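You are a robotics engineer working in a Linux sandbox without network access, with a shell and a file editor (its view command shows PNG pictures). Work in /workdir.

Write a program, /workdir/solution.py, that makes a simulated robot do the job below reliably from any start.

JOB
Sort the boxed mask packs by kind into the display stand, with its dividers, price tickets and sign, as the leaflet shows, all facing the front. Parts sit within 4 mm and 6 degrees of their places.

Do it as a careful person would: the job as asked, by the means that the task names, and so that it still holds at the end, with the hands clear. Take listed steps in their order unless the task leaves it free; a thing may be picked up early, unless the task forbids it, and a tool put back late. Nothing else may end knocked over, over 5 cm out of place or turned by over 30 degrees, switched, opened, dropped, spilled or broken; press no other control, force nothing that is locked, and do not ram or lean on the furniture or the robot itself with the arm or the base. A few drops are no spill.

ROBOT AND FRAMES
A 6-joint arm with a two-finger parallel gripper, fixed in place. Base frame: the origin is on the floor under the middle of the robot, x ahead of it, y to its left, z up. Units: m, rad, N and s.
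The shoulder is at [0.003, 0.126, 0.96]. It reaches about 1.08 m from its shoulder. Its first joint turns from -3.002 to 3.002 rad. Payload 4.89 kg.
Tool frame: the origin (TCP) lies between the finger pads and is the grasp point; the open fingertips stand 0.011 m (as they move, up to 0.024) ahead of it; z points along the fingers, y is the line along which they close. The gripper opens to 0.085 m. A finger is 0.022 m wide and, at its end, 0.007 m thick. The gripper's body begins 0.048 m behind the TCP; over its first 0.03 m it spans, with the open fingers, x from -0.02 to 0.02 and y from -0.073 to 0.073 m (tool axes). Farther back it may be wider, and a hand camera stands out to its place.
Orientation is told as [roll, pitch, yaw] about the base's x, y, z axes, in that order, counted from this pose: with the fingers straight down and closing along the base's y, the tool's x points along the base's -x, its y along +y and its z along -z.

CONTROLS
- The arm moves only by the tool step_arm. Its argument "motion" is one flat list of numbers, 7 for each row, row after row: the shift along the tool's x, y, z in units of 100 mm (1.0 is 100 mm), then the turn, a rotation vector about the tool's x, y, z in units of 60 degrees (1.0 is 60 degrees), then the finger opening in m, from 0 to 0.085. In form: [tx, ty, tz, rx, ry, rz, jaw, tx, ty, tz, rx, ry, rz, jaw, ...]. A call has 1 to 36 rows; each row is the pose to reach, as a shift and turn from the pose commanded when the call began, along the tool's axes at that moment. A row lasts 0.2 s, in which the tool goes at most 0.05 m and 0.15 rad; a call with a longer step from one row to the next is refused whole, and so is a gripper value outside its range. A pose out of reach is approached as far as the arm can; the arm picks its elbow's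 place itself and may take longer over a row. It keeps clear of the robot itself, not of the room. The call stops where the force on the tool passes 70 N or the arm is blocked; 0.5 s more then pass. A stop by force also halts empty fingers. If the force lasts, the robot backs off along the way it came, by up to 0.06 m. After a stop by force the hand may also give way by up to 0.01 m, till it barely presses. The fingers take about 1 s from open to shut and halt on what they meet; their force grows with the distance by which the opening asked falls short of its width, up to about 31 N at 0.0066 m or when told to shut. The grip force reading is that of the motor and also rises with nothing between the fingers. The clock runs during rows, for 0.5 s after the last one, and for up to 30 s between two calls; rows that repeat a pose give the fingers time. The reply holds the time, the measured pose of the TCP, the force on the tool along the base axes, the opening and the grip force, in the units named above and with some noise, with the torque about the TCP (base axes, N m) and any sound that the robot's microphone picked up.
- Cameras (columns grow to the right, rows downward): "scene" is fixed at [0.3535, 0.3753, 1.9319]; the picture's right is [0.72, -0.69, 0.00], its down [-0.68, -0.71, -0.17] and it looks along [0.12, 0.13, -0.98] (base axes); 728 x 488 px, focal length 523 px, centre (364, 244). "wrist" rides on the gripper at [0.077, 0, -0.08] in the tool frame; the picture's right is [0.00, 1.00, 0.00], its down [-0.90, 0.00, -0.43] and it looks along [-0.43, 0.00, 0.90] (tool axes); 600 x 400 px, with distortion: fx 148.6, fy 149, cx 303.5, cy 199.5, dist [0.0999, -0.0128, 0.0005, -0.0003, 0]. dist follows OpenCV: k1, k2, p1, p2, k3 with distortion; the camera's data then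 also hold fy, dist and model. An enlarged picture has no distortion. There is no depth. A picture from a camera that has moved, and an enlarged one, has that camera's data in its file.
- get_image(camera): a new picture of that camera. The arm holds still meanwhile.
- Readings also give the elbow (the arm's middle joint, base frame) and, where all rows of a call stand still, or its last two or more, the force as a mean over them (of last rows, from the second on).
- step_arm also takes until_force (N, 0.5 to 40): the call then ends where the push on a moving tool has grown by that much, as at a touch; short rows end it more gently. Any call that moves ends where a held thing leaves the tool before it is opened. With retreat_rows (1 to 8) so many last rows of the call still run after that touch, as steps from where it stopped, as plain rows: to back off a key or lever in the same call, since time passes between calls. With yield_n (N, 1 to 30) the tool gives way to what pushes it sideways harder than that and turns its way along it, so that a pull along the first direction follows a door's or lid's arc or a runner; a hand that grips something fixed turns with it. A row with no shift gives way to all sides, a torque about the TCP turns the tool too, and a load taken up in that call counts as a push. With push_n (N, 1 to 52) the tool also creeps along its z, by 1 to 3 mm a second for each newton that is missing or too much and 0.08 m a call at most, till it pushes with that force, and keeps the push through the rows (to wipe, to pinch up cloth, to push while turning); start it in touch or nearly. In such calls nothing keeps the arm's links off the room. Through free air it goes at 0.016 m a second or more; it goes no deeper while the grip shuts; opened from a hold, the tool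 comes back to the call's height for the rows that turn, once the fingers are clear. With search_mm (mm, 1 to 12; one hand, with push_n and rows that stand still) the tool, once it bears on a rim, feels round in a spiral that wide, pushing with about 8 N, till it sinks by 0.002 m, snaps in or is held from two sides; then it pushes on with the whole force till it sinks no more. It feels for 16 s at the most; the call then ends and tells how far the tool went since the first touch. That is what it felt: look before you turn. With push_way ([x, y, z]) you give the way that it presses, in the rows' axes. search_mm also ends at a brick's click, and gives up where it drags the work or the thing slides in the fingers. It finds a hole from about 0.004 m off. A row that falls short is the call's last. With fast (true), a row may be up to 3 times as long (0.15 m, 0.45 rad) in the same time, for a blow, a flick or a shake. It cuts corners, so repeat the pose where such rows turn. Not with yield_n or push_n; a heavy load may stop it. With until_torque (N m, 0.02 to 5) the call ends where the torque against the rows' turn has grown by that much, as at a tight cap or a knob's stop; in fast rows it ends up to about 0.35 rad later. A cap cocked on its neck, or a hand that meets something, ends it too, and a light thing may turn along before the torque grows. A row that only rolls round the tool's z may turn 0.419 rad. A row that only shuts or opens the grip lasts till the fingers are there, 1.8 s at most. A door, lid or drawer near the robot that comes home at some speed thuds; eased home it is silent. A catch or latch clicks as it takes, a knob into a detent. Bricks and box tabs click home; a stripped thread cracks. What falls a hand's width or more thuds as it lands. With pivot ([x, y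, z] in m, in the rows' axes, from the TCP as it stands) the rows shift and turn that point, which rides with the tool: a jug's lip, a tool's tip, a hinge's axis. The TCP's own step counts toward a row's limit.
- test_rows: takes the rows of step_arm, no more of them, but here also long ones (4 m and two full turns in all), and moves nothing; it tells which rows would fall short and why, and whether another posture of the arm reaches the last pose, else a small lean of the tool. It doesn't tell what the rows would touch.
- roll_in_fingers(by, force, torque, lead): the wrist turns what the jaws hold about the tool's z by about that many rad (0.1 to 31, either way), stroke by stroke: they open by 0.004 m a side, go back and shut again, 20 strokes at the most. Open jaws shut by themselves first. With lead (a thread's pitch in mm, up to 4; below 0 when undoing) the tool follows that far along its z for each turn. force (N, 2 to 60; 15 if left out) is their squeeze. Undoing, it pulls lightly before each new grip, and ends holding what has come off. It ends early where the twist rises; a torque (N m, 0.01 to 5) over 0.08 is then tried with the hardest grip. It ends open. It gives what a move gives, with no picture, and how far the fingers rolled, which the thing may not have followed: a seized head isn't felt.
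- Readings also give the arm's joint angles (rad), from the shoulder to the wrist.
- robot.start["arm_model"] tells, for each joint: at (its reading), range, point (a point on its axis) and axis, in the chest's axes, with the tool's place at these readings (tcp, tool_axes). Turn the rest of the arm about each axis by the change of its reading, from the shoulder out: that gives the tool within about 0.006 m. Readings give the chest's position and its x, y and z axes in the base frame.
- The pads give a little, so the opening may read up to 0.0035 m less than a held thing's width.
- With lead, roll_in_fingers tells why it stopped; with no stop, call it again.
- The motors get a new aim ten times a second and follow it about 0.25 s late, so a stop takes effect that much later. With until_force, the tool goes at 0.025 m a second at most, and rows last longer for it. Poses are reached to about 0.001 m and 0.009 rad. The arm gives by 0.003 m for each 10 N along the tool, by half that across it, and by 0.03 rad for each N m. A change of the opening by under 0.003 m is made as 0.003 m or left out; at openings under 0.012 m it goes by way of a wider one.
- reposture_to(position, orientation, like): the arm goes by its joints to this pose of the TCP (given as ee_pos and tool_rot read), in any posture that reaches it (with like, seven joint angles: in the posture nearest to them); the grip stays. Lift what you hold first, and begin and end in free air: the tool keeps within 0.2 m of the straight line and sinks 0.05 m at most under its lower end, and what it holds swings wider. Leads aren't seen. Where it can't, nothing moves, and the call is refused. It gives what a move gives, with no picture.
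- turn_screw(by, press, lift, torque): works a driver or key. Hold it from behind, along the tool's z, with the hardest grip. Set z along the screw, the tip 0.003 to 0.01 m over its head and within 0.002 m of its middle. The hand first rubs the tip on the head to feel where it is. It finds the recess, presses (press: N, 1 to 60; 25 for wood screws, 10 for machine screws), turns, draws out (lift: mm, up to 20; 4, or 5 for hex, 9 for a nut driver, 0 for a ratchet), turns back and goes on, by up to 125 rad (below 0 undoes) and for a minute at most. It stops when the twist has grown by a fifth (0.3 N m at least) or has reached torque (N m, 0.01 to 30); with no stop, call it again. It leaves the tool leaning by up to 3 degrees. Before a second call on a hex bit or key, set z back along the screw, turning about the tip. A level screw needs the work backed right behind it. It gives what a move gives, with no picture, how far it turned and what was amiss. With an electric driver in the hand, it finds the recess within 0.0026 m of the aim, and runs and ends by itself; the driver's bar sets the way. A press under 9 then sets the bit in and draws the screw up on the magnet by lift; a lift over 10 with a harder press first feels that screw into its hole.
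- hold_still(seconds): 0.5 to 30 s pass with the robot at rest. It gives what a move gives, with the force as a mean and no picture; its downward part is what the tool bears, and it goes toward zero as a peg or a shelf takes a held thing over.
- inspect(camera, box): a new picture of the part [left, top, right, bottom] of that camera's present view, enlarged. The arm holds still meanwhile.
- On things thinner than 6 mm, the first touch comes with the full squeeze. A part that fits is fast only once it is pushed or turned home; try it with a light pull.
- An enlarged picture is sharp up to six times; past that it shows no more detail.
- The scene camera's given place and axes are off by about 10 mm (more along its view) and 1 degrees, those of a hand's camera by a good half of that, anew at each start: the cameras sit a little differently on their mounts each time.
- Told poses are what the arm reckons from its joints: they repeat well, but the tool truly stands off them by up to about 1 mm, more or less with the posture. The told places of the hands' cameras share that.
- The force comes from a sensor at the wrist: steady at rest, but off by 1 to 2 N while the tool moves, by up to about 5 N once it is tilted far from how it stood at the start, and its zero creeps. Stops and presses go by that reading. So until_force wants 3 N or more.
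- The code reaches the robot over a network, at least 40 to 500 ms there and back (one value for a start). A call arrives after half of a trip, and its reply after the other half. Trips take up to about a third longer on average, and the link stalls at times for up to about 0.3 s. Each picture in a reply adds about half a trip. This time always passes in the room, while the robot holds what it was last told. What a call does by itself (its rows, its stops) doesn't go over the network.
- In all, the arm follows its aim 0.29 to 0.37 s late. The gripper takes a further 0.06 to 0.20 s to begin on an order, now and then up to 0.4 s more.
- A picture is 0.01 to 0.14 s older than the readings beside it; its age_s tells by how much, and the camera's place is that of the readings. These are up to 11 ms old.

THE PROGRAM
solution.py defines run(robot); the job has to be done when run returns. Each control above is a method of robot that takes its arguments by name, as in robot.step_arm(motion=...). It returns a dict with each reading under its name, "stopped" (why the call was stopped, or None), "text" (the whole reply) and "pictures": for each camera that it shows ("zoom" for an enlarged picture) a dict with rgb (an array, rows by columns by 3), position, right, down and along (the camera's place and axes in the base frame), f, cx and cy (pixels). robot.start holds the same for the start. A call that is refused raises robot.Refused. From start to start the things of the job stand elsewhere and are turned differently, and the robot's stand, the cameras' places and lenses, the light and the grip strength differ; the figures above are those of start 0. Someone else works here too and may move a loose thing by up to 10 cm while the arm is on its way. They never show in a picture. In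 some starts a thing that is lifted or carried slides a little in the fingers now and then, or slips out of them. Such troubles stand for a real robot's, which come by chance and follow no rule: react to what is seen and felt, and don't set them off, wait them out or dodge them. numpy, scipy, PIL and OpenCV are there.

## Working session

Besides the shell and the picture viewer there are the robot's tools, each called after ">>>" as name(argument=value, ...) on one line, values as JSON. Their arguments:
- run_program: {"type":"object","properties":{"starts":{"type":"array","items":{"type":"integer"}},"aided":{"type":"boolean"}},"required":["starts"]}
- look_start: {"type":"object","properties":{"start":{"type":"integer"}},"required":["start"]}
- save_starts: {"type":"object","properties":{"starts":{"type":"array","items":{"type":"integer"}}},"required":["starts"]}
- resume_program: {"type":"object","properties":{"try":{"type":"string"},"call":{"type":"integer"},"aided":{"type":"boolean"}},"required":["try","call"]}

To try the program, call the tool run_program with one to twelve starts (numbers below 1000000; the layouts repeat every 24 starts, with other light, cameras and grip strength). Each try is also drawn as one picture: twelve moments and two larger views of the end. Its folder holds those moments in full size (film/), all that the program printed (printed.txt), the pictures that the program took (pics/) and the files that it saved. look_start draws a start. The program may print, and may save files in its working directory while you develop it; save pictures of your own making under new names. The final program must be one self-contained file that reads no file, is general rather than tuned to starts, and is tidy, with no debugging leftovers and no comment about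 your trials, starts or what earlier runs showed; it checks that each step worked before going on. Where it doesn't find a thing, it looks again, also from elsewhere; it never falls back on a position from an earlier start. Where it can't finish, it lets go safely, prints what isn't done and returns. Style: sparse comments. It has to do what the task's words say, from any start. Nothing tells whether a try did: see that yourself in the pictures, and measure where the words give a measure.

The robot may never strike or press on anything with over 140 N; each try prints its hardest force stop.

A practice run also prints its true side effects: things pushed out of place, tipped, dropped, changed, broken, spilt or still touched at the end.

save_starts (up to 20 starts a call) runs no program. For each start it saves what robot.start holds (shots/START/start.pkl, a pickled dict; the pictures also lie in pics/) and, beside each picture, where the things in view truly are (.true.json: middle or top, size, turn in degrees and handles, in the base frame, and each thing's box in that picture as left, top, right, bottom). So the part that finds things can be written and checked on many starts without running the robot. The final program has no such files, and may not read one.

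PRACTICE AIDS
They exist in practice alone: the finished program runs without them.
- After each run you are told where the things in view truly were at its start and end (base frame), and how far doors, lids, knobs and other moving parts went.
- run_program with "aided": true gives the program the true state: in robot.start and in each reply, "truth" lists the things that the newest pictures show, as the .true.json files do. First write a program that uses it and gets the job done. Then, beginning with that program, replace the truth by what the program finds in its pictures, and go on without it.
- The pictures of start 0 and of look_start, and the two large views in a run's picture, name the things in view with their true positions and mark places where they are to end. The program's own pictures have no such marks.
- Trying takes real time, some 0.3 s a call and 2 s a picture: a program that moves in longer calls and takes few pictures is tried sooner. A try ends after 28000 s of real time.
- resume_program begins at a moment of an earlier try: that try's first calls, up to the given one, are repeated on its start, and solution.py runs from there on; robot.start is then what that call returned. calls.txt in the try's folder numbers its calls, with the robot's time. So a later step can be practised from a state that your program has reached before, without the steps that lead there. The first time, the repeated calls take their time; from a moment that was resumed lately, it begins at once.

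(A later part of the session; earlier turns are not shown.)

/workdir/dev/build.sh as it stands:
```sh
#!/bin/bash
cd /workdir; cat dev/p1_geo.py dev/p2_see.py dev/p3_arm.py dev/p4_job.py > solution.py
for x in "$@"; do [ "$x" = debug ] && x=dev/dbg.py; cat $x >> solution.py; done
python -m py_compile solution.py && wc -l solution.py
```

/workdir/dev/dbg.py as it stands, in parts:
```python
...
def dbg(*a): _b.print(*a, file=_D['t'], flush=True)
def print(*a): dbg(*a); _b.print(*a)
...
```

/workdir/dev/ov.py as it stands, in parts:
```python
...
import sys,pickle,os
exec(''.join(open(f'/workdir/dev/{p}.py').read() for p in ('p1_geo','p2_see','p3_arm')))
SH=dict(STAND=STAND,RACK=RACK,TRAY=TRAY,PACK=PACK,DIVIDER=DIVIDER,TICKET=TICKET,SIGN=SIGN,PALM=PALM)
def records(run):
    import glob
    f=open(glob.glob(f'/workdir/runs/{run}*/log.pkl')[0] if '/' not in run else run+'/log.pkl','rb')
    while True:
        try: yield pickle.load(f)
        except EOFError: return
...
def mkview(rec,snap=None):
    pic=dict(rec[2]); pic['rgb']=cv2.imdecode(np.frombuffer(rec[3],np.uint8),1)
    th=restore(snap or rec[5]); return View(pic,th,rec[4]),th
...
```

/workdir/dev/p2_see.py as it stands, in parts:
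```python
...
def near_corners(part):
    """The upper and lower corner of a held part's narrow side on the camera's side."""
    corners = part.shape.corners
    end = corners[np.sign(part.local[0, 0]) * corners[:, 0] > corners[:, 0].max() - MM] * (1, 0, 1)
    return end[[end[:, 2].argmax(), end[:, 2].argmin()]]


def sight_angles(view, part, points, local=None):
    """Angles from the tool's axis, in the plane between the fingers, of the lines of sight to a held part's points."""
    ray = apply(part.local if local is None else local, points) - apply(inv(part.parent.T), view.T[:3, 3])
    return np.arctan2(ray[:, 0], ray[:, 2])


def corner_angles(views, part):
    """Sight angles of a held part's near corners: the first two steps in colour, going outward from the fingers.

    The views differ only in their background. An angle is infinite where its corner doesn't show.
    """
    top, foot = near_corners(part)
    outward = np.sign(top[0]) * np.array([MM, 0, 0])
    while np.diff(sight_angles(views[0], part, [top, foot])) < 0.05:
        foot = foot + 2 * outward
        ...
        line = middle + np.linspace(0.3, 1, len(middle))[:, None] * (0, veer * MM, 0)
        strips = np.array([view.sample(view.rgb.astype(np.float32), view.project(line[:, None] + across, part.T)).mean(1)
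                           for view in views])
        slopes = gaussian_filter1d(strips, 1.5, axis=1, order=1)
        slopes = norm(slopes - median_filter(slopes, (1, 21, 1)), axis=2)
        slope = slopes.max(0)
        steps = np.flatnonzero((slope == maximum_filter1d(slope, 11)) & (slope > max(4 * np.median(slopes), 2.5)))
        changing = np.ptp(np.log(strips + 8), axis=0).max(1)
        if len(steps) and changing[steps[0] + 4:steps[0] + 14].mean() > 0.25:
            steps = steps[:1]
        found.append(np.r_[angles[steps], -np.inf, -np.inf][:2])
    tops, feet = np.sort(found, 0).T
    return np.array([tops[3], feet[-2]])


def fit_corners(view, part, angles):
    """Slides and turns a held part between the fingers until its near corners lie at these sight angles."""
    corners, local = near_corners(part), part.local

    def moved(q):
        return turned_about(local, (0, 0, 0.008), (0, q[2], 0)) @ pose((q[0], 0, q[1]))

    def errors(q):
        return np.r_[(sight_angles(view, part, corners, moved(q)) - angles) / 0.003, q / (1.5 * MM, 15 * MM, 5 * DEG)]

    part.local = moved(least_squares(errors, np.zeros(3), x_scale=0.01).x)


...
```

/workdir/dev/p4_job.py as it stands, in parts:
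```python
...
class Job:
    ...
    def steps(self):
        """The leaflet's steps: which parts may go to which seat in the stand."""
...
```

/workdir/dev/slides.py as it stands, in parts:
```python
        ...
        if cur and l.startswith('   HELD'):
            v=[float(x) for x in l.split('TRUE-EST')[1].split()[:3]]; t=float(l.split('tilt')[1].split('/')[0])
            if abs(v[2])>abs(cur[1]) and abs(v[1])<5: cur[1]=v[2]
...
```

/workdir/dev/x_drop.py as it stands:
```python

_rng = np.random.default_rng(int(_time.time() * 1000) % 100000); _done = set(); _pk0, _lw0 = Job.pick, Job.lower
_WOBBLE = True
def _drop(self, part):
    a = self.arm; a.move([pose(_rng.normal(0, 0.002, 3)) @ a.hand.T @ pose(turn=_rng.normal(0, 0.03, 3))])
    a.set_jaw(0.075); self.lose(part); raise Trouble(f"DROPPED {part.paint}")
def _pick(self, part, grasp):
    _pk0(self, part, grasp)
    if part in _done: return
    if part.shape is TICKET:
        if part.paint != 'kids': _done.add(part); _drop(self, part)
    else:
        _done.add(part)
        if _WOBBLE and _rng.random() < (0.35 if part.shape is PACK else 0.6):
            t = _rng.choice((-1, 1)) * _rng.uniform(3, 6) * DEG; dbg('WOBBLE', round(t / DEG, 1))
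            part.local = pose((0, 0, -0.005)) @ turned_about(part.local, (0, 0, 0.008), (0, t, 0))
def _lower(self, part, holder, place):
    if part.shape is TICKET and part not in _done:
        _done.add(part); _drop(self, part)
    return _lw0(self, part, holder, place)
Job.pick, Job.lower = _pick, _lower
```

>>> run_program(starts=[5,6,14,15,16,23], aided=true)

```text
start 5: the program ran to its end; ended at 151 s after 72 calls; force stops 0; side effects: none; picture: runs/018_start5/film.png
truly, at the start (base frame, m): mask display stand middle [0.442, 0.671, 0.835], turned -46.0 degrees; lane divider middle [0.205, 0.608, 0.803], turned -135.0 degrees; lane divider middle [0.29, 0.523, 0.803], turned -135.0 degrees; lane divider middle [0.375, 0.438, 0.803], turned -135.0 degrees; black price ticket middle [0.295, 0.465, 0.769], turned -45.0 degrees; green price ticket middle [0.168, 0.592, 0.769], turned -45.0 degrees; white price ticket middle [0.359, 0.401, 0.769], turned -45.0 degrees; pink price ticket middle [0.231, 0.528, 0.769], turned -45.0 degrees; mask sign middle [0.317, 0.55, 0.791], turned -45.0 degrees; boxed kids mask pack middle [0.065, 0.765, 0.811], turned -53.0 degrees; boxed cloth mask pack middle [0.099, 0.791, 0.811], turned -53.0 degrees; boxed pale mask pack middle [0.134, 0.817, 0.811], turned -53.0 degrees; boxed cloth mask pack middle [0.168, 0.843, 0.811], turned 127.0 degrees; boxed kids mask pack middle [0.202, 0.869, 0.811], turned -53.0 degrees; boxed cloth mask pack middle [0.236, 0.895, 0.811], turned -53.0 degrees; boxed pink mask pack middle [0.514, 0.326, 0.811], turned -42.0 degrees
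truly, at the end (base frame, m): mask display stand middle [0.442, 0.671, 0.835], turned -46.0 degrees; lane divider middle [0.194, 0.619, 0.814], turned 45.0 degrees; lane divider middle [0.29, 0.523, 0.803], turned -135.0 degrees; lane divider middle [0.375, 0.438, 0.803], turned -135.0 degrees; black price ticket middle [0.295, 0.465, 0.769], turned -45.0 degrees; green price ticket middle [0.168, 0.592, 0.769], turned -45.0 degrees; white price ticket middle [0.359, 0.401, 0.769], turned -45.0 degrees; pink price ticket middle [0.231, 0.528, 0.769], turned -45.0 degrees; mask sign middle [0.317, 0.55, 0.791], turned -45.0 degrees; boxed kids mask pack middle [0.065, 0.765, 0.811], turned -53.0 degrees; boxed cloth mask pack middle [0.099, 0.791, 0.811], turned -53.0 degrees; boxed pale mask pack middle [0.134, 0.817, 0.811], turned -53.0 degrees; boxed cloth mask pack middle [0.168, 0.843, 0.811], turned 127.0 degrees; boxed kids mask pack middle [0.202, 0.869, 0.811], turned -53.0 degrees; boxed cloth mask pack middle [0.236, 0.895, 0.811], turned -53.0 degrees; boxed pink mask pack middle [0.514, 0.326, 0.811], turned -42.0 degrees
a divider won't go in
a divider is not where it was put
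m_euler("xzxz", (side * 90, 360 * spin / spins, slope, 360 * way / ways), degrees=True)
  File "scipy/spatial/transform/_rotation.pyx", line 1413, in scipy.spatial.transform._rotation.Rotation.from_euler
ValueError: Expected axis specification to be a non-empty string of upto 3 characters, got xzxz

real 216s cpu 22s calls 72 views 29 robot time 150.7

start 6: the program ran to its end; ended at 583 s after 269 calls; force stops 0; side effects: md ticket cloth on the floor; picture: runs/018_start6/film.png
truly, at the start (base frame, m): mask display stand middle [0.489, 0.58, 0.835], turned -48.0 degrees; lane divider middle [0.269, 0.538, 0.803], turned -138.0 degrees; lane divider middle [0.348, 0.448, 0.803], turned -138.0 degrees; lane divider middle [0.428, 0.358, 0.803], turned -138.0 degrees; black price ticket middle [0.35, 0.389, 0.769], turned -48.0 degrees; green price ticket middle [0.23, 0.524, 0.769], turned -48.0 degrees; white price ticket middle [0.409, 0.322, 0.769], turned -48.0 degrees; pink price ticket middle [0.29, 0.457, 0.769], turned -48.0 degrees; mask sign middle [0.377, 0.473, 0.791], turned -48.0 degrees; boxed kids mask pack middle [0.147, 0.682, 0.811], turned -50.0 degrees; boxed cloth mask pack middle [0.18, 0.71, 0.811], turned -50.0 degrees; boxed pale mask pack middle [0.213, 0.737, 0.811], turned -50.0 degrees; boxed cloth mask pack middle [0.246, 0.764, 0.811], turned 130.0 degrees; boxed kids mask pack middle [0.28, 0.792, 0.811], turned -50.0 degrees; boxed cloth mask pack middle [0.313, 0.819, 0.811], turned -50.0 degrees; boxed pink mask pack middle [0.601, 0.236, 0.811], turned -46.0 degrees
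truly, at the end (base frame, m): mask display stand middle [0.489, 0.58, 0.835], turned -48.0 degrees; lane divider middle [0.423, 0.659, 0.804], turned -49.0 degrees; lane divider middle [0.491, 0.582, 0.804], turned -48.0 degrees; lane divider middle [0.561, 0.507, 0.804], turned -48.0 degrees; green price ticket middle [0.23, 0.524, 0.769], turned -48.0 degrees; white price ticket middle [0.409, 0.322, 0.769], turned -48.0 degrees; pink price ticket middle [0.29, 0.457, 0.769], turned -48.0 degrees; mask sign middle [0.377, 0.473, 0.791], turned -48.0 degrees; boxed kids mask pack middle [0.485, 0.646, 0.859], turned -48.0 degrees; boxed cloth mask pack middle [0.417, 0.723, 0.859], turned -48.0 degrees; boxed pale mask pack middle [0.553, 0.569, 0.859], turned -48.0 degrees; boxed cloth mask pack middle [0.36, 0.671, 0.815], turned -48.0 degrees; boxed kids mask pack middle [0.428, 0.594, 0.815], turned -48.0 degrees; boxed cloth mask pack middle [0.389, 0.697, 0.837], turned -48.0 degrees; boxed pink mask pack middle [0.622, 0.493, 0.859], turned -48.0 degrees; boxed pale mask pack middle [0.498, 0.519, 0.815], turned -48.0 degrees
DROPPED cloth
m_euler("xzxz", (side * 90, 360 * spin / spins, slope, 360 * way / ways), degrees=True)
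  File "scipy/spatial/transform/_rotation.pyx", line 1413, in scipy.spatial.transform._rotation.Rotation.from_euler
ValueError: Expected axis specification to be a non-empty string of upto 3 characters, got xzxz

real 711s cpu 29s calls 269 views 80 robot time 583.2

start 14: the program ran to its end; ended at 691 s after 287 calls; force stops 0; side effects: none; picture: runs/018_start14/film.png
truly, at the start (base frame, m): mask display stand middle [0.523, 0.604, 0.835], turned -41.0 degrees; lane divider middle [0.258, 0.524, 0.803], turned -134.0 degrees; lane divider middle [0.345, 0.442, 0.803], turned -134.0 degrees; lane divider middle [0.432, 0.359, 0.803], turned -134.0 degrees; black price ticket middle [0.351, 0.383, 0.769], turned -44.0 degrees; green price ticket middle [0.221, 0.507, 0.769], turned -44.0 degrees; white price ticket middle [0.416, 0.321, 0.769], turned -44.0 degrees; pink price ticket middle [0.286, 0.445, 0.769], turned -44.0 degrees; mask sign middle [0.371, 0.469, 0.791], turned -44.0 degrees; boxed kids mask pack middle [0.15, 0.683, 0.811], turned -41.0 degrees; boxed cloth mask pack middle [0.178, 0.715, 0.811], turned -41.0 degrees; boxed pale mask pack middle [0.206, 0.748, 0.811], turned -41.0 degrees; boxed cloth mask pack middle [0.234, 0.781, 0.811], turned 139.0 degrees; boxed kids mask pack middle [0.262, 0.813, 0.811], turned -41.0 degrees; boxed cloth mask pack middle [0.29, 0.846, 0.811], turned -41.0 degrees; boxed pink mask pack middle [0.608, 0.224, 0.811], turned -35.0 degrees
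truly, at the end (base frame, m): mask display stand middle [0.523, 0.604, 0.835], turned -41.0 degrees; lane divider middle [0.448, 0.674, 0.804], turned -41.0 degrees; lane divider middle [0.601, 0.538, 0.804], turned -41.0 degrees; lane divider middle [0.524, 0.607, 0.804], turned -42.0 degrees; black price ticket middle [0.354, 0.644, 0.772], turned -41.0 degrees; green price ticket middle [0.428, 0.575, 0.777], turned -43.0 degrees; white price ticket middle [0.416, 0.321, 0.769], turned -44.0 degrees; pink price ticket middle [0.286, 0.445, 0.769], turned -44.0 degrees; mask sign middle [0.371, 0.469, 0.791], turned -44.0 degrees; boxed kids mask pack middle [0.513, 0.668, 0.859], turned -41.0 degrees; boxed cloth mask pack middle [0.436, 0.736, 0.859], turned -42.0 degrees; boxed pale mask pack middle [0.588, 0.6, 0.859], turned -42.0 degrees; boxed cloth mask pack middle [0.386, 0.68, 0.815], turned -41.0 degrees; boxed kids mask pack middle [0.461, 0.611, 0.815], turned -42.0 degrees; boxed cloth mask pack middle [0.41, 0.708, 0.837], turned -41.0 degrees; boxed pink mask pack middle [0.664, 0.533, 0.859], turned -42.0 degrees
DROPPED cloth
LOST black price ticket stand frame [  16. -280.   31.] from drop [-5.  0. 29.] yaw -2 tilt 0
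DROPPED kids
m_euler("xzxz", (side * 90, 360 * spin / spins, slope, 360 * way / ways), degrees=True)
  File "scipy/spatial/transform/_rotation.pyx", line 1413, in scipy.spatial.transform._rotation.Rotation.from_euler
ValueError: Expected axis specification to be a non-empty string of upto 3 characters, got xzxz

real 802s cpu 31s calls 287 views 84 robot time 690.5

start 15: the program ran to its end; ended at 179 s after 83 calls; force stops 0; side effects: none; picture: runs/018_start15/film.png
truly, at the start (base frame, m): mask display stand middle [0.488, 0.725, 0.835], turned -48.0 degrees; lane divider middle [0.251, 0.654, 0.803], turned -134.0 degrees; lane divider middle [0.338, 0.571, 0.803], turned -134.0 degrees; lane divider middle [0.425, 0.488, 0.803], turned -134.0 degrees; black price ticket middle [0.344, 0.512, 0.769], turned -44.0 degrees; green price ticket middle [0.214, 0.637, 0.769], turned -44.0 degrees; white price ticket middle [0.409, 0.45, 0.769], turned -44.0 degrees; pink price ticket middle [0.279, 0.574, 0.769], turned -44.0 degrees; mask sign middle [0.364, 0.598, 0.791], turned -44.0 degrees; boxed kids mask pack middle [0.097, 0.777, 0.811], turned -35.0 degrees; boxed cloth mask pack middle [0.122, 0.812, 0.811], turned -35.0 degrees; boxed pale mask pack middle [0.147, 0.847, 0.811], turned -35.0 degrees; boxed cloth mask pack middle [0.172, 0.882, 0.811], turned 145.0 degrees; boxed kids mask pack middle [0.196, 0.917, 0.811], turned -35.0 degrees; boxed cloth mask pack middle [0.221, 0.952, 0.811], turned -35.0 degrees; boxed pink mask pack middle [0.574, 0.336, 0.811], turned -37.0 degrees
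truly, at the end (base frame, m): mask display stand middle [0.488, 0.725, 0.835], turned -48.0 degrees; lane divider middle [0.422, 0.804, 0.804], turned -49.0 degrees; lane divider middle [0.329, 0.58, 0.813], turned 46.0 degrees; lane divider middle [0.425, 0.488, 0.803], turned -134.0 degrees; black price ticket middle [0.344, 0.512, 0.769], turned -44.0 degrees; green price ticket middle [0.214, 0.637, 0.769], turned -44.0 degrees; white price ticket middle [0.409, 0.45, 0.769], turned -44.0 degrees; pink price ticket middle [0.279, 0.574, 0.769], turned -44.0 degrees; mask sign middle [0.364, 0.598, 0.791], turned -44.0 degrees; boxed kids mask pack middle [0.097, 0.777, 0.811], turned -35.0 degrees; boxed cloth mask pack middle [0.122, 0.812, 0.811], turned -35.0 degrees; boxed pale mask pack middle [0.147, 0.847, 0.811], turned -35.0 degrees; boxed cloth mask pack middle [0.172, 0.882, 0.811], turned 145.0 degrees; boxed kids mask pack middle [0.196, 0.917, 0.811], turned -35.0 degrees; boxed cloth mask pack middle [0.221, 0.952, 0.811], turned -35.0 degrees; boxed pink mask pack middle [0.574, 0.336, 0.811], turned -37.0 degrees
a divider won't go in
a divider is not where it was put
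m_euler("xzxz", (side * 90, 360 * spin / spins, slope, 360 * way / ways), degrees=True)
  File "scipy/spatial/transform/_rotation.pyx", line 1413, in scipy.spatial.transform._rotation.Rotation.from_euler
ValueError: Expected axis specification to be a non-empty string of upto 3 characters, got xzxz

real 251s cpu 23s calls 83 views 32 robot time 178.3

start 16: the program ran to its end; ended at 569 s after 274 calls; force stops 0; side effects: none; picture: runs/018_start16/film.png
truly, at the start (base frame, m): mask display stand middle [0.538, 0.635, 0.835], turned -32.0 degrees; lane divider middle [0.311, 0.573, 0.803], turned -135.0 degrees; lane divider middle [0.396, 0.488, 0.803], turned -135.0 degrees; lane divider middle [0.481, 0.403, 0.803], turned -135.0 degrees; black price ticket middle [0.401, 0.429, 0.769], turned -45.0 degrees; green price ticket middle [0.274, 0.556, 0.769], turned -45.0 degrees; white price ticket middle [0.465, 0.366, 0.769], turned -45.0 degrees; pink price ticket middle [0.337, 0.493, 0.769], turned -45.0 degrees; mask sign middle [0.423, 0.515, 0.791], turned -45.0 degrees; boxed kids mask pack middle [0.163, 0.727, 0.811], turned -46.0 degrees; boxed cloth mask pack middle [0.194, 0.758, 0.811], turned -46.0 degrees; boxed pale mask pack middle [0.224, 0.788, 0.811], turned -46.0 degrees; boxed cloth mask pack middle [0.255, 0.818, 0.811], turned 134.0 degrees; boxed kids mask pack middle [0.286, 0.848, 0.811], turned -46.0 degrees; boxed cloth mask pack middle [0.317, 0.878, 0.811], turned -46.0 degrees; boxed pink mask pack middle [0.665, 0.274, 0.811], turned -32.0 degrees
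truly, at the end (base frame, m): mask display stand middle [0.538, 0.635, 0.835], turned -32.0 degrees; lane divider middle [0.454, 0.693, 0.804], turned -32.0 degrees; lane divider middle [0.539, 0.638, 0.804], turned -32.0 degrees; lane divider middle [0.626, 0.584, 0.804], turned -32.0 degrees; black price ticket middle [0.401, 0.429, 0.769], turned -45.0 degrees; green price ticket middle [0.274, 0.557, 0.769], turned -45.0 degrees; white price ticket middle [0.465, 0.366, 0.769], turned -45.0 degrees; pink price ticket middle [0.337, 0.493, 0.769], turned -45.0 degrees; mask sign middle [0.423, 0.515, 0.791], turned -45.0 degrees; boxed kids mask pack middle [0.515, 0.699, 0.859], turned -32.0 degrees; boxed cloth mask pack middle [0.431, 0.752, 0.859], turned -33.0 degrees; boxed pale mask pack middle [0.362, 0.523, 0.832], turned -45.0 degrees; boxed cloth mask pack middle [0.388, 0.687, 0.815], turned -32.0 degrees; boxed kids mask pack middle [0.476, 0.633, 0.815], turned -33.0 degrees; boxed cloth mask pack middle [0.408, 0.719, 0.837], turned -33.0 degrees; boxed pink mask pack middle [0.665, 0.274, 0.811], turned -32.0 degrees
a pack has turned in the fingers
a pack has turned in the fingers
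a pack has turned in the fingers
a pack is not where it was put
m_euler("xzxz", (side * 90, 360 * spin / spins, slope, 360 * way / ways), degrees=True)
  File "scipy/spatial/transform/_rotation.pyx", line 1413, in scipy.spatial.transform._rotation.Rotation.from_euler
ValueError: Expected axis specification to be a non-empty string of upto 3 characters, got xzxz

real 681s cpu 30s calls 274 views 84 robot time 568.7

start 23: the program ran to its end; ended at 530 s after 216 calls; force stops 0; side effects: none; picture: runs/018_start23/film.png
truly, at the start (base frame, m): mask display stand middle [0.442, 0.546, 0.835], turned -44.0 degrees; lane divider middle [0.24, 0.502, 0.803], turned -135.0 degrees; lane divider middle [0.325, 0.417, 0.803], turned -135.0 degrees; lane divider middle [0.41, 0.332, 0.803], turned -135.0 degrees; black price ticket middle [0.33, 0.359, 0.769], turned -45.0 degrees; green price ticket middle [0.203, 0.486, 0.769], turned -45.0 degrees; white price ticket middle [0.394, 0.295, 0.769], turned -45.0 degrees; pink price ticket middle [0.267, 0.422, 0.769], turned -45.0 degrees; mask sign middle [0.352, 0.444, 0.791], turned -45.0 degrees; boxed kids mask pack middle [0.087, 0.684, 0.811], turned -60.0 degrees; boxed cloth mask pack middle [0.124, 0.706, 0.811], turned -60.0 degrees; boxed pale mask pack middle [0.161, 0.727, 0.811], turned -60.0 degrees; boxed cloth mask pack middle [0.198, 0.749, 0.811], turned 120.0 degrees; boxed kids mask pack middle [0.236, 0.77, 0.811], turned -60.0 degrees; boxed cloth mask pack middle [0.273, 0.792, 0.811], turned -60.0 degrees; boxed pink mask pack middle [0.542, 0.209, 0.811], turned -41.0 degrees
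truly, at the end (base frame, m): mask display stand middle [0.442, 0.546, 0.835], turned -44.0 degrees; lane divider middle [0.37, 0.619, 0.804], turned -45.0 degrees; lane divider middle [0.444, 0.55, 0.804], turned -44.0 degrees; lane divider middle [0.518, 0.477, 0.804], turned -44.0 degrees; black price ticket middle [0.33, 0.358, 0.769], turned -45.0 degrees; green price ticket middle [0.203, 0.486, 0.769], turned -45.0 degrees; white price ticket middle [0.394, 0.295, 0.769], turned -45.0 degrees; pink price ticket middle [0.267, 0.422, 0.769], turned -45.0 degrees; mask sign middle [0.352, 0.444, 0.791], turned -45.0 degrees; boxed kids mask pack middle [0.408, 0.584, 0.837], turned -43.0 degrees; boxed cloth mask pack middle [0.36, 0.681, 0.859], turned -43.0 degrees; boxed pale mask pack middle [0.161, 0.727, 0.811], turned -60.0 degrees; boxed cloth mask pack middle [0.307, 0.627, 0.815], turned -44.0 degrees; boxed kids mask pack middle [0.379, 0.559, 0.815], turned -45.0 degrees; boxed cloth mask pack middle [0.334, 0.654, 0.837], turned -43.0 degrees; boxed pink mask pack middle [0.542, 0.209, 0.811], turned -41.0 degrees
a pack has turned in the fingers
a pack has turned in the fingers
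a pack is not where it was put
m_euler("xzxz", (side * 90, 360 * spin / spins, slope, 360 * way / ways), degrees=True)
  File "scipy/spatial/transform/_rotation.pyx", line 1413, in scipy.spatial.transform._rotation.Rotation.from_euler
ValueError: Expected axis specification to be a non-empty string of upto 3 characters, got xzxz

real 607s cpu 28s calls 216 views 67 robot time 529.6
```

```bash
cd /workdir && dev/build.sh debug dev/x_drop.py; cat > dev/wob.py <<'E'
# wob.py RUN starts : what followed each WOBBLE
import sys,glob,re
for s in sys.argv[2:]:
    print('#',s); on=False; head=''
    for l in open(f'/workdir/runs/{sys.argv[1]}_start{s}/dbg.txt'):
        l=l.rstrip().replace('TRUE-EST','T-E')
        if l.startswith('==='): head=l; 
        if l.startswith('WOBBLE'): on=True; print(head[:45],l); continue
        if l.startswith('   off'): on=False
        if on and not l.startswith(('   HELD','   colour','grip','   <call','  File','Value')) and not re.search('align (stand|rack|tray)',l): print('  ',re.sub(' +',' ',l)[:130])
E
python dev/wob.py 018 5 15 16 23 | head -120
```

```text
1423 solution.py
# 5
=== divider divider stand [-102.    3.    8.] WOBBLE 5.8
   seated [-2. 0.7 40.6 0.2 0. -0.3] T-E -2.0 -1.1 8.2 -0.1 tilt 39/0.2
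   gauge [119. -inf] T-E -2.4 -0.7 8.3 -0.1 tilt 39/0.3
   seated [ 0.2 0.4 41.9 -0. -0.5 0. ] T-E -2.0 -0.9 7.9 0.6 tilt 40/0.5
   gauge [119. -inf] T-E -2.0 -1.2 8.2 0.5 tilt 39/0.0
   seated [-0.9 0.2 40.9 0.1 -0.4 -0. ] T-E -1.3 -0.8 8.2 -0.3 tilt 39/0.4
   gauge [119. -inf] T-E -1.7 -1.4 8.3 -0.5 tilt 39/0.1
   a divider won't go in
   seated [ 0.5 -0. 5.8 0.2 -0.5 0.3] T-E -2.8 -0.1 8.1 0.2 tilt 40/0.6
    [v26 align divider5 f=402] 0.24 d=10.0 -1.3 1.3 -0.9 0.3 -1.0 T-E 5.1 0.0 8.0 1.4 tilt 16/0.8
   a divider is not where it was put
    [v29 align divider5 f=317] 0.21 d=6.5 0.1 7.0 -0.1 -1.9 -0.2 T-E 10.5 -0.6 2.4 0.6 tilt 16/1.9
   m_euler("xzxz", (side * 90, 360 * spin / spins, slope, 360 * way / ways), degrees=True)
   
   real 216s cpu 22s calls 72 views 29 robot time 150.7
# 15
=== divider divider stand [0. 3. 8.] grasp [  WOBBLE 4.8
   seated [-0.7 0.3 53.1 0.1 -0. 0.1] T-E -0.7 0.2 6.1 0.6 tilt 28/0.1
   gauge [ 85. -inf] T-E -0.7 -0.0 6.2 0.5 tilt 28/0.2
   seated [-0.5 0.2 45.4 -0.1 -0.2 0. ] T-E -2.2 -0.2 8.8 -0.4 tilt 36/0.2
   gauge [ 96. -inf] T-E -1.8 0.9 9.2 -0.5 tilt 35/0.3
   seated [-0.4 -0.1 41.9 -0.2 -0.4 -0.2] T-E -3.0 0.6 9.4 -0.1 tilt 38/0.4
   gauge [ 97. -inf] T-E -2.4 1.3 9.9 0.4 tilt 37/0.2
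   a divider won't go in
   seated [-0.6 0.3 4.5 0.2 -0.1 -0.2] T-E -1.6 0.3 10.1 0.1 tilt 37/0.0
    [v29 align divider6 f=400] 0.59 d=7.8 1.6 -1.2 -0.9 0.2 -0.2 T-E 4.6 -3.0 10.2 0.1 tilt 15/1.1
   a divider is not where it was put
    [v32 align divider6 f=316] 0.40 d=8.8 4.6 3.1 4.9 -3.8 0.5 T-E 8.4 1.1 6.4 -0.8 tilt 15/6.0
   m_euler("xzxz", (side * 90, 360 * spin / spins, slope, 360 * way / ways), degrees=True)
   
   real 251s cpu 23s calls 83 views 32 robot time 178.3
# 16
=== divider divider stand [0. 3. 8.] grasp [  WOBBLE -4.4
   seated [ 3.3 0.6 31.4 0.2 -0.9 0.4] T-E -0.8 -1.0 -7.0 0.2 tilt 3/0.7
   gauge [17. 26.] T-E -0.5 -1.0 -6.8 0.3 tilt 4/0.6
    after T-E 0.5 -1.0 -0.3 0.3 tilt 4/3.2
   seated [ 0.1 -0.3 0.4 -0.1 -0.2 -0.2] T-E 0.7 -0.6 -0.0 -0.1 tilt 1/0.1
    [v21 align divider6 f=358] 0.96 d=-0.8 0.7 0.3 0.5 0.2 -0.4 T-E 0.8 -2.4 -0.9 0.1 tilt 0/0.6
=== pack cloth stand [-153.  -35.    8.] gras WOBBLE 5.1
   seated [ 0.1 -0. 77.1 0.1 -0.3 -0. ] T-E 7.6 0.6 -4.1 -0.3 tilt 7/0.1
   gauge [ 61. -58.] T-E 7.5 0.8 -3.6 -0.3 tilt 7/0.2
    after T-E 1.4 0.8 -1.3 -0.3 tilt 7/6.6
   seated [-0.1 -0.3 1. -0.2 0. -0. ] T-E 1.9 0.5 -1.0 -0.3 tilt 0/0.4
    [v31 align pack11 f=291] 0.95 d=1.2 4.2 -2.2 1.6 -0.5 -0.6 T-E -0.3 -2.3 1.7 0.3 tilt 0/1.8
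=== pack cloth stand [-153.    3.   30.] gras WOBBLE -4.6
   seated [-0.3 1.1 74.2 0.3 -0.4 0.3] T-E 6.4 1.0 -5.7 -0.7 tilt 7/0.5
   gauge [-28. 60.] T-E 6.4 0.5 -4.7 0.3 tilt 7/0.4
    after T-E 0.4 0.5 -1.4 0.3 tilt 7/6.0
   seated [-1.7 -0.3 0.9 -0.2 0.4 -0. ] T-E 0.8 0.4 -2.4 -0.3 tilt 0/0.5
    [v38 align pack13 f=260] 0.98 d=-2.6 0.2 -0.5 0.1 0.2 -0.2 T-E 0.8 0.6 -1.1 -0.1 tilt 0/0.5
=== pack kids stand [-51. -35.   8.] grasp [  WOBBLE -3.5
   seated [ 0.1 0.2 78.4 0.3 0. 0.1] T-E -4.0 0.3 -4.2 0.5 tilt 5/0.2
   gauge [-17. 55.] T-E -3.4 -0.1 -4.7 0.5 tilt 5/0.4
    after T-E 2.2 -0.1 -0.3 0.5 tilt 5/6.1
   seated [ 1.6 0.2 75.5 -0. -0.7 -0.1] T-E 4.0 0.7 0.4 -0.3 tilt 3/0.7
   gauge [ 14. -inf] T-E 3.7 0.1 -0.3 -0.2 tilt 3/0.2
   a pack has turned in the fingers
   seated [ 0.3 -0.4 0.6 -0.2 -0. -0.3] T-E 3.7 0.8 0.9 -0.2 tilt 3/0.4
    [v52 align pack12 f=241] 0.99 d=3.0 -0.3 0.3 -0.2 -0.1 -0.6 T-E 0.6 0.3 -0.5 0.0 tilt 0/0.2
   === pack kids stand [-51. -35. 8.] grasp [ 0. 0. -1.] -1.0
    [v53 align pack12 f=242] 1.00 d=-0.4 -0.0 -0.1 -0.0 0.0 0.2 T-E 1.1 0.6 -1.7 -0.0 tilt 0/0.3
   seated [-0.3 0. 0.9 0. 0.1 0.1] T-E 1.1 0.9 -0.6 -0.5 tilt 0/0.2
    [v55 align pack12 f=292] 0.94 d=0.1 0.2 0.0 0.1 0.0 -0.4 T-E 0.4 0.6 -0.8 0.1 tilt 0/0.2
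=== pack kids stand [-51.  41.  52.] grasp [  WOBBLE 3.9
   seated [ 0. 0.2 68.4 -0.1 -0.2 -0.1] T-E 7.1 1.2 -4.4 -0.3 tilt 6/0.2
   gauge [ 55. -inf] T-E 6.7 0.6 -4.0 -0.3 tilt 5/0.5
   a pack has turned in the fingers
   seated [ 1.9 0.3 7.7 0.3 -0.5 -0.2] T-E 6.4 1.4 -4.1 -0.3 tilt 6/0.4
    [v65 align pack8 f=236] 1.00 d=11.8 -3.7 1.7 -1.6 0.4 0.1 T-E 1.7 1.7 -1.7 0.3 tilt 0/1.7
   === pack kids stand [-51. 41. 52.] grasp [ 0. 0. -1.] -1.0
    [v66 align pack8 f=240] 0.84 d=0.2 2.1 -0.1 0.9 -0.2 -0.7 T-E 1.7 0.5 -3.0 1.1 tilt 0/0.8
   seated [0.1 0.5 1.7 0.1 0.2 0. ] T-E 2.2 0.8 -3.1 -0.4 tilt 0/0.3
    [v68 align pack8 f=232] 0.92 d=1.3 0.8 1.5 0.6 -0.4 -0.6 T-E 0.6 0.5 -2.1 0.3 tilt 0/0.5
=== pack pale stand [51. 41. 52.] grasp [ 0.  WOBBLE -4.4
   seated [ 0.4 0. 91.4 0.1 0.1 0.1] T-E 1.4 0.5 18.5 -0.4 tilt 31/0.2
   gauge [310. -inf] T-E 1.3 0.2 18.3 0.6 tilt 31/1.0
   a pack has turned in the fingers
   seated [ 0.3 0.1 0.1 -0.1 0. -0.1] T-E 1.6 1.3 18.3 -0.4 tilt 31/0.4
    [v81 align pack10 f=256] 0.40 d=4.7 0.4 -0.3 -0.5 1.2 0.0
   a pack is not where it was put
    [v84 align pack10 f=302] 0.40 d=-0.2 -0.4 -1.8 -0.7 3.7 0.7
   m_euler("xzxz", (side * 90, 360 * spin / spins, slope, 360 * way / ways), degrees=True)
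   
   real 681s cpu 30s calls 274 views 84 robot time 568.7
# 23
=== divider divider stand [102.   3.   8.] gr WOBBLE -5.5
   seated [ 0.2 0.3 35.4 0.1 0.4 -0.2] T-E -2.1 -0.2 -6.7 -0.4 tilt 7/0.6
   gauge [ 6. 47.] T-E -2.2 -1.3 -7.7 -0.3 tilt 7/0.3
    after T-E -0.1 -1.3 -2.2 -0.3 tilt 7/6.0
   seated [ 0.4 -0.5 2.3 0. -0.2 -0.3] T-E -0.1 -1.1 -1.8 -0.3 tilt 1/0.1
    [v24 align divider7 f=350] 0.89 d=-0.4 -0.6 -0.7 -0.4 0.3 0.3 T-E 0.7 -1.1 0.1 -0.8 tilt 0/0.6
=== pack cloth stand [-153.    3.   30.] gras WOBBLE 4.7
   seated [-0.5 1.3 75.1 0.5 -0. -0.3] T-E 8.0 -0.1 -4.3 -0.3 tilt 6/0.6
   gauge [ 79. -60.] T-E 7.4 -0.0 -4.8 -0.2 tilt 6/0.5
    after T-E 1.5 -0.0 -2.7 -0.2 tilt 6/6.1
   seated [ 0.4 -0.5 1.6 -0. -0.2 0.3] T-E 0.9 0.0 -2.5 0.2 tilt 0/0.2
    [v34 align pack13 f=258] 0.92 d=0.2 -2.8 1.4 -0.8 -0.2 0.5 T-E 2.3 2.4 -2.5 -0.1 tilt 0/0.6
=== pack kids stand [-51. -35.   8.] grasp [  WOBBLE 5.1
   seated [ 0.6 -1.7 76.7 -0.4 -0.2 0.3] T-E 7.1 -0.9 -4.7 0.1 tilt 7/0.4
   gauge [ 93. -inf] T-E 7.4 -0.1 -4.6 0.2 tilt 7/0.4
   a pack has turned in the fingers
   seated [-0.1 0.8 8.6 0.2 0. 0.1] T-E 7.2 -0.8 -4.9 0.4 tilt 6/0.1
    [v44 align pack12 f=256] 0.96 d=13.7 -0.8 0.2 -0.3 -0.1 0.8 T-E 1.2 0.1 -0.8 -0.4 tilt 0/0.1
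   === pack kids stand [-51. -35. 8.] grasp [ 0. 0. -1.] -1.0
    [v45 align pack12 f=240] 1.00 d=-0.5 -0.1 0.0 0.0 0.1 -0.1 T-E 1.0 0.1 -1.5 -0.2 tilt 0/0.2
   seated [ 0.3 1.1 0.5 0.2 0. -0.1] T-E 1.3 -0.3 -0.7 -0.5 tilt 0/0.3
    [v47 align pack12 f=288] 1.00 d=0.4 0.9 0.5 0.2 -0.1 0.3 T-E 1.8 0.8 -1.1 -0.9 tilt 0/0.0
=== pack kids stand [-51.  41.  52.] grasp [  WOBBLE 3.2
   seated [ 0.8 -0.4 69.5 -0.1 -0.3 0.2] T-E -0.1 -36.1 -92.3 0.2 tilt 0/0.3
   gauge [ 82. -40.] T-E 1.9 83.6 -181.1 0.3 tilt 0/0.3
    after T-E -16.5 83.6 -174.1 0.3 tilt 0/4.4
   seated [-1.3 -0.2 0. -0.1 0.3 0.1] T-E 1.9 -37.1 -23.0 0.2 tilt 0/0.4
    [v57 align pack16 f=230] 0.95 d=-0.1 4.2 -0.7 1.8 -0.2 0.5
=== pack pale stand [ 51. -35.   8.] grasp [  WOBBLE -3.5
   seated [ 2.6 0.2 82. 0.3 -0.1 -0.2] T-E -102.6 39.1 -60.1 0.7 tilt 0/0.3
   gauge [339. -inf] T-E -105.5 121.3 -201.7 -1.2 tilt 0/0.4
   a pack has turned in the fingers
   seated [ 0.8 -0.7 -0.1 -0.3 -0.2 0.2] T-E -60.2 139.8 -17.0 -0.7 tilt 0/0.4
    [v64 align pack15 f=268] 0.35 d=12.2 -3.7 1.0 -0.9 -0.2 0.4
```

```bash
cd /workdir && cat > dev/gviews.py <<'E'
# gviews.py RUN_startN : view numbers of each gauge
import sys,re
last=0
for l in open(f'/workdir/runs/{sys.argv[1]}/dbg.txt'):
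    m=re.search(r'\[v(\d+) ',l)
    if m: last=int(m[1])
    if l.startswith('gauge'): print(last+1,l.strip()[:70]); last+=3
E
python dev/gviews.py 018_start16; python dev/gviews.py 018_start23;  python dev/gviews.py 018_start6; python dev/gviews.py 018_start14
```

```text
17 gauge [17. 26.]  TRUE-EST -0.5 -1.0 -6.8 0.3 tilt 4/0.6
27 gauge [ 61. -58.]  TRUE-EST 7.5 0.8 -3.6 -0.3 tilt 7/0.2
34 gauge [-28.  60.]  TRUE-EST 6.4 0.5 -4.7 0.3 tilt 7/0.4
44 gauge [-17.  55.]  TRUE-EST -3.4 -0.1 -4.7 0.5 tilt 5/0.4
48 gauge [ 14. -inf]  TRUE-EST 3.7 0.1 -0.3 -0.2 tilt 3/0.2
61 gauge [ 55. -inf]  TRUE-EST 6.7 0.6 -4.0 -0.3 tilt 5/0.5
77 gauge [310. -inf]  TRUE-EST 1.3 0.2 18.3 0.6 tilt 31/1.0
20 gauge [ 6. 47.]  TRUE-EST -2.2 -1.3 -7.7 -0.3 tilt 7/0.3
30 gauge [ 79. -60.]  TRUE-EST 7.4 -0.0 -4.8 -0.2 tilt 6/0.5
40 gauge [ 93. -inf]  TRUE-EST 7.4 -0.1 -4.6 0.2 tilt 7/0.4
53 gauge [ 82. -40.]  TRUE-EST 1.9 83.6 -181.1 0.3 tilt 0/0.3
60 gauge [339. -inf]  TRUE-EST -105.5 121.3 -201.7 -1.2 tilt 0/0.4
20 gauge [ 31. -15.]  TRUE-EST 1.6 0.7 -4.7 -0.6 tilt 3/0.3
30 gauge [ 60. -45.]  TRUE-EST 4.2 -0.2 -5.1 -0.4 tilt 5/0.2
37 gauge [ 56. -40.]  TRUE-EST 4.5 -0.1 -4.7 0.2 tilt 4/0.2
56 gauge [ 78. -46.]  TRUE-EST -102.7 81.9 -202.2 -0.1 tilt 0/0.2
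66 gauge [ 58. -30.]  TRUE-EST -101.9 196.3 -158.0 -0.2 tilt 0/0.3
20 gauge [18. 30.]  TRUE-EST -2.0 0.9 -5.8 0.2 tilt 4/0.2
45 gauge [ 61. -45.]  TRUE-EST -104.5 118.7 -204.0 -0.5 tilt 0/0.2
58 gauge [ 72. -54.]  TRUE-EST -102.7 193.3 -161.0 -0.7 tilt 0/0.4
```

```bash
cd /workdir && python dev/ov.py 018_start16 tmp/a.png 3 0.75 44r 45r 46r 48r 49r 50r 61r 62r 63r 17r 18r 19r
```

```text
(no output)
```

View /workdir/tmp/a.png

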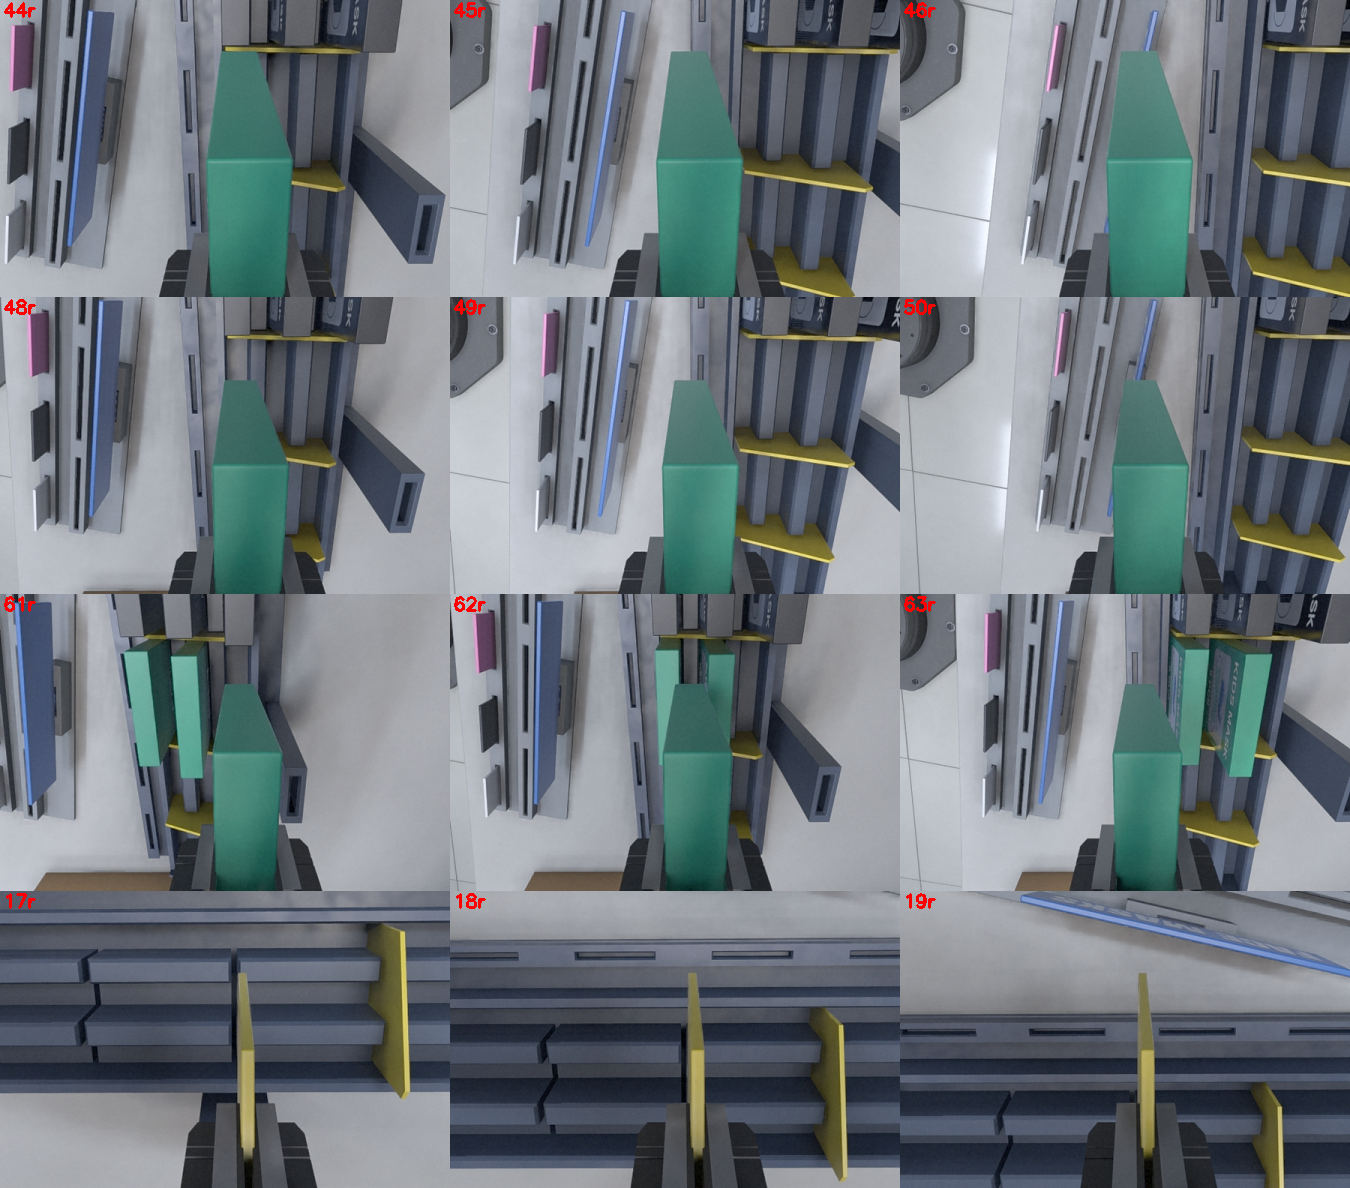

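```bash
cd /workdir && cat > tmp/g1.py <<'E'
import sys; sys.argv=['x']; sys.path.insert(0,'/workdir/dev')
from ov import *
import inspect
src=open('dev/p2_see.py').read(); src=src[src.index('def corner_angles'):src.index('def fit_corners')]
src=src.replace("        if len(steps) and changing","        print(round(veer,1),len(angles),steps,np.round(slope[steps],1),'thr',round(max(4*np.median(slopes),2.5),1),np.round(changing[steps[0]+4:steps[0]+14].mean(),2) if len(steps) else '')\n        if len(steps) and changing")
exec(src)
for run,ns in (('018_start16',(48,61)),('018_start23',(40,))):
  V={r[1]:r for r in records(run) if r[0]=='view'}
  for n in ns:
    vs=[mkview(V[n+i]) for i in range(3)]; th=vs[-1][1]; p=[t for t in th if t.parent is th[0]][0]; views=[v for v,_ in vs]
    for v in views: v.T=views[-1].T
    print(n,[ (round(v.f),v.centre) for v in views]); print(corner_angles(views,p),sight_angles(views[0],p,near_corners(p)))
E
python tmp/g1.py
```

```text
48 [(505, array([305.5, 262.1])), (505, array([305.5, 262.1])), (505, array([305.5, 262.1]))]
-1.5 275 [ 60 169 187 222] [12.1 19.2  7.9 19.6] thr 2.5 0.27
-1.0 275 [ 60 169 187 222] [12.1 18.1  7.  19.2] thr 2.5 0.28
-0.5 275 [ 60 169 187 222] [11.9 17.1  5.7 18.7] thr 2.5 0.28
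0.0 275 [ 59 169 187 222] [11.7 15.8  4.1 18.3] thr 2.5 0.28
0.5 275 [ 59 169 186 192 222] [11.9 13.3  2.6  2.7 17.8] thr 2.5 0.28
1.0 275 [ 59 169 222] [12.  11.  17.5] thr 2.5 0.28
1.5 275 [ 59 169 222 251] [12.   9.7 17.2  3. ] thr 2.5 0.28
[-0.35951214        -inf] [-0.37364586 -0.11864462]
61 [(467, array([305., 254.])), (467, array([305., 254.])), (467, array([305., 254.]))]
-1.5 277 [ 75 164 202 210 222 251] [13.3 10.4  8.  13.5 18.  13.6] thr 2.5 0.31
-1.0 277 [ 75 164 202 210 222 229 250] [13.1 10.5  8.  13.4 17.9 13.1 13.3] thr 2.5 0.31
-0.5 277 [ 75 164 202 210 222 229 250] [13.   9.8  8.1 13.3 18.1 14.6 13.1] thr 2.5 0.31
0.0 277 [ 75 164 202 210 222 229 251] [13.   9.5  8.  13.2 18.4 15.9 13. ] thr 2.5 0.31
0.5 277 [ 75 164 202 210 222 229 250] [13.   9.4  6.8 13.1 18.8 17.2 11.4] thr 2.5 0.31
1.0 277 [ 75 164 202 210 222 229 250] [12.9  9.3  5.3 13.1 19.3 18.4  9.4] thr 2.5 0.31
1.5 277 [ 75 164 202 210 222 229 250] [12.9  9.   4.2 13.  19.7 19.1  7.6] thr 2.5 0.31
[-0.34227375        -inf] [-0.39715032 -0.10380115]
40 [(447, array([299.3, 251.2])), (447, array([299.3, 251.2])), (447, array([299.3, 251.2]))]
-1.5 328 [ 96 207 272] [11.   7.4  4.2] thr 2.5 0.31
-1.0 328 [ 97 207 272] [10.8  7.4  4.3] thr 2.5 0.32
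-0.5 328 [ 97 207 272] [10.6  7.1  4.5] thr 2.5 0.32
0.0 328 [ 97 207 272] [10.5  6.7  4.8] thr 2.5 0.32
0.5 328 [ 97 207 272] [10.3  6.   5.2] thr 2.5 0.33
1.0 328 [ 97 207 255 272] [10.1  5.3  3.2  5.6] thr 2.5 0.34
1.5 328 [ 97 207 255 272] [9.9 4.6 4.  5.9] thr 2.5 0.34
[-0.389092      -inf] [-0.48249967 -0.08470641]
```

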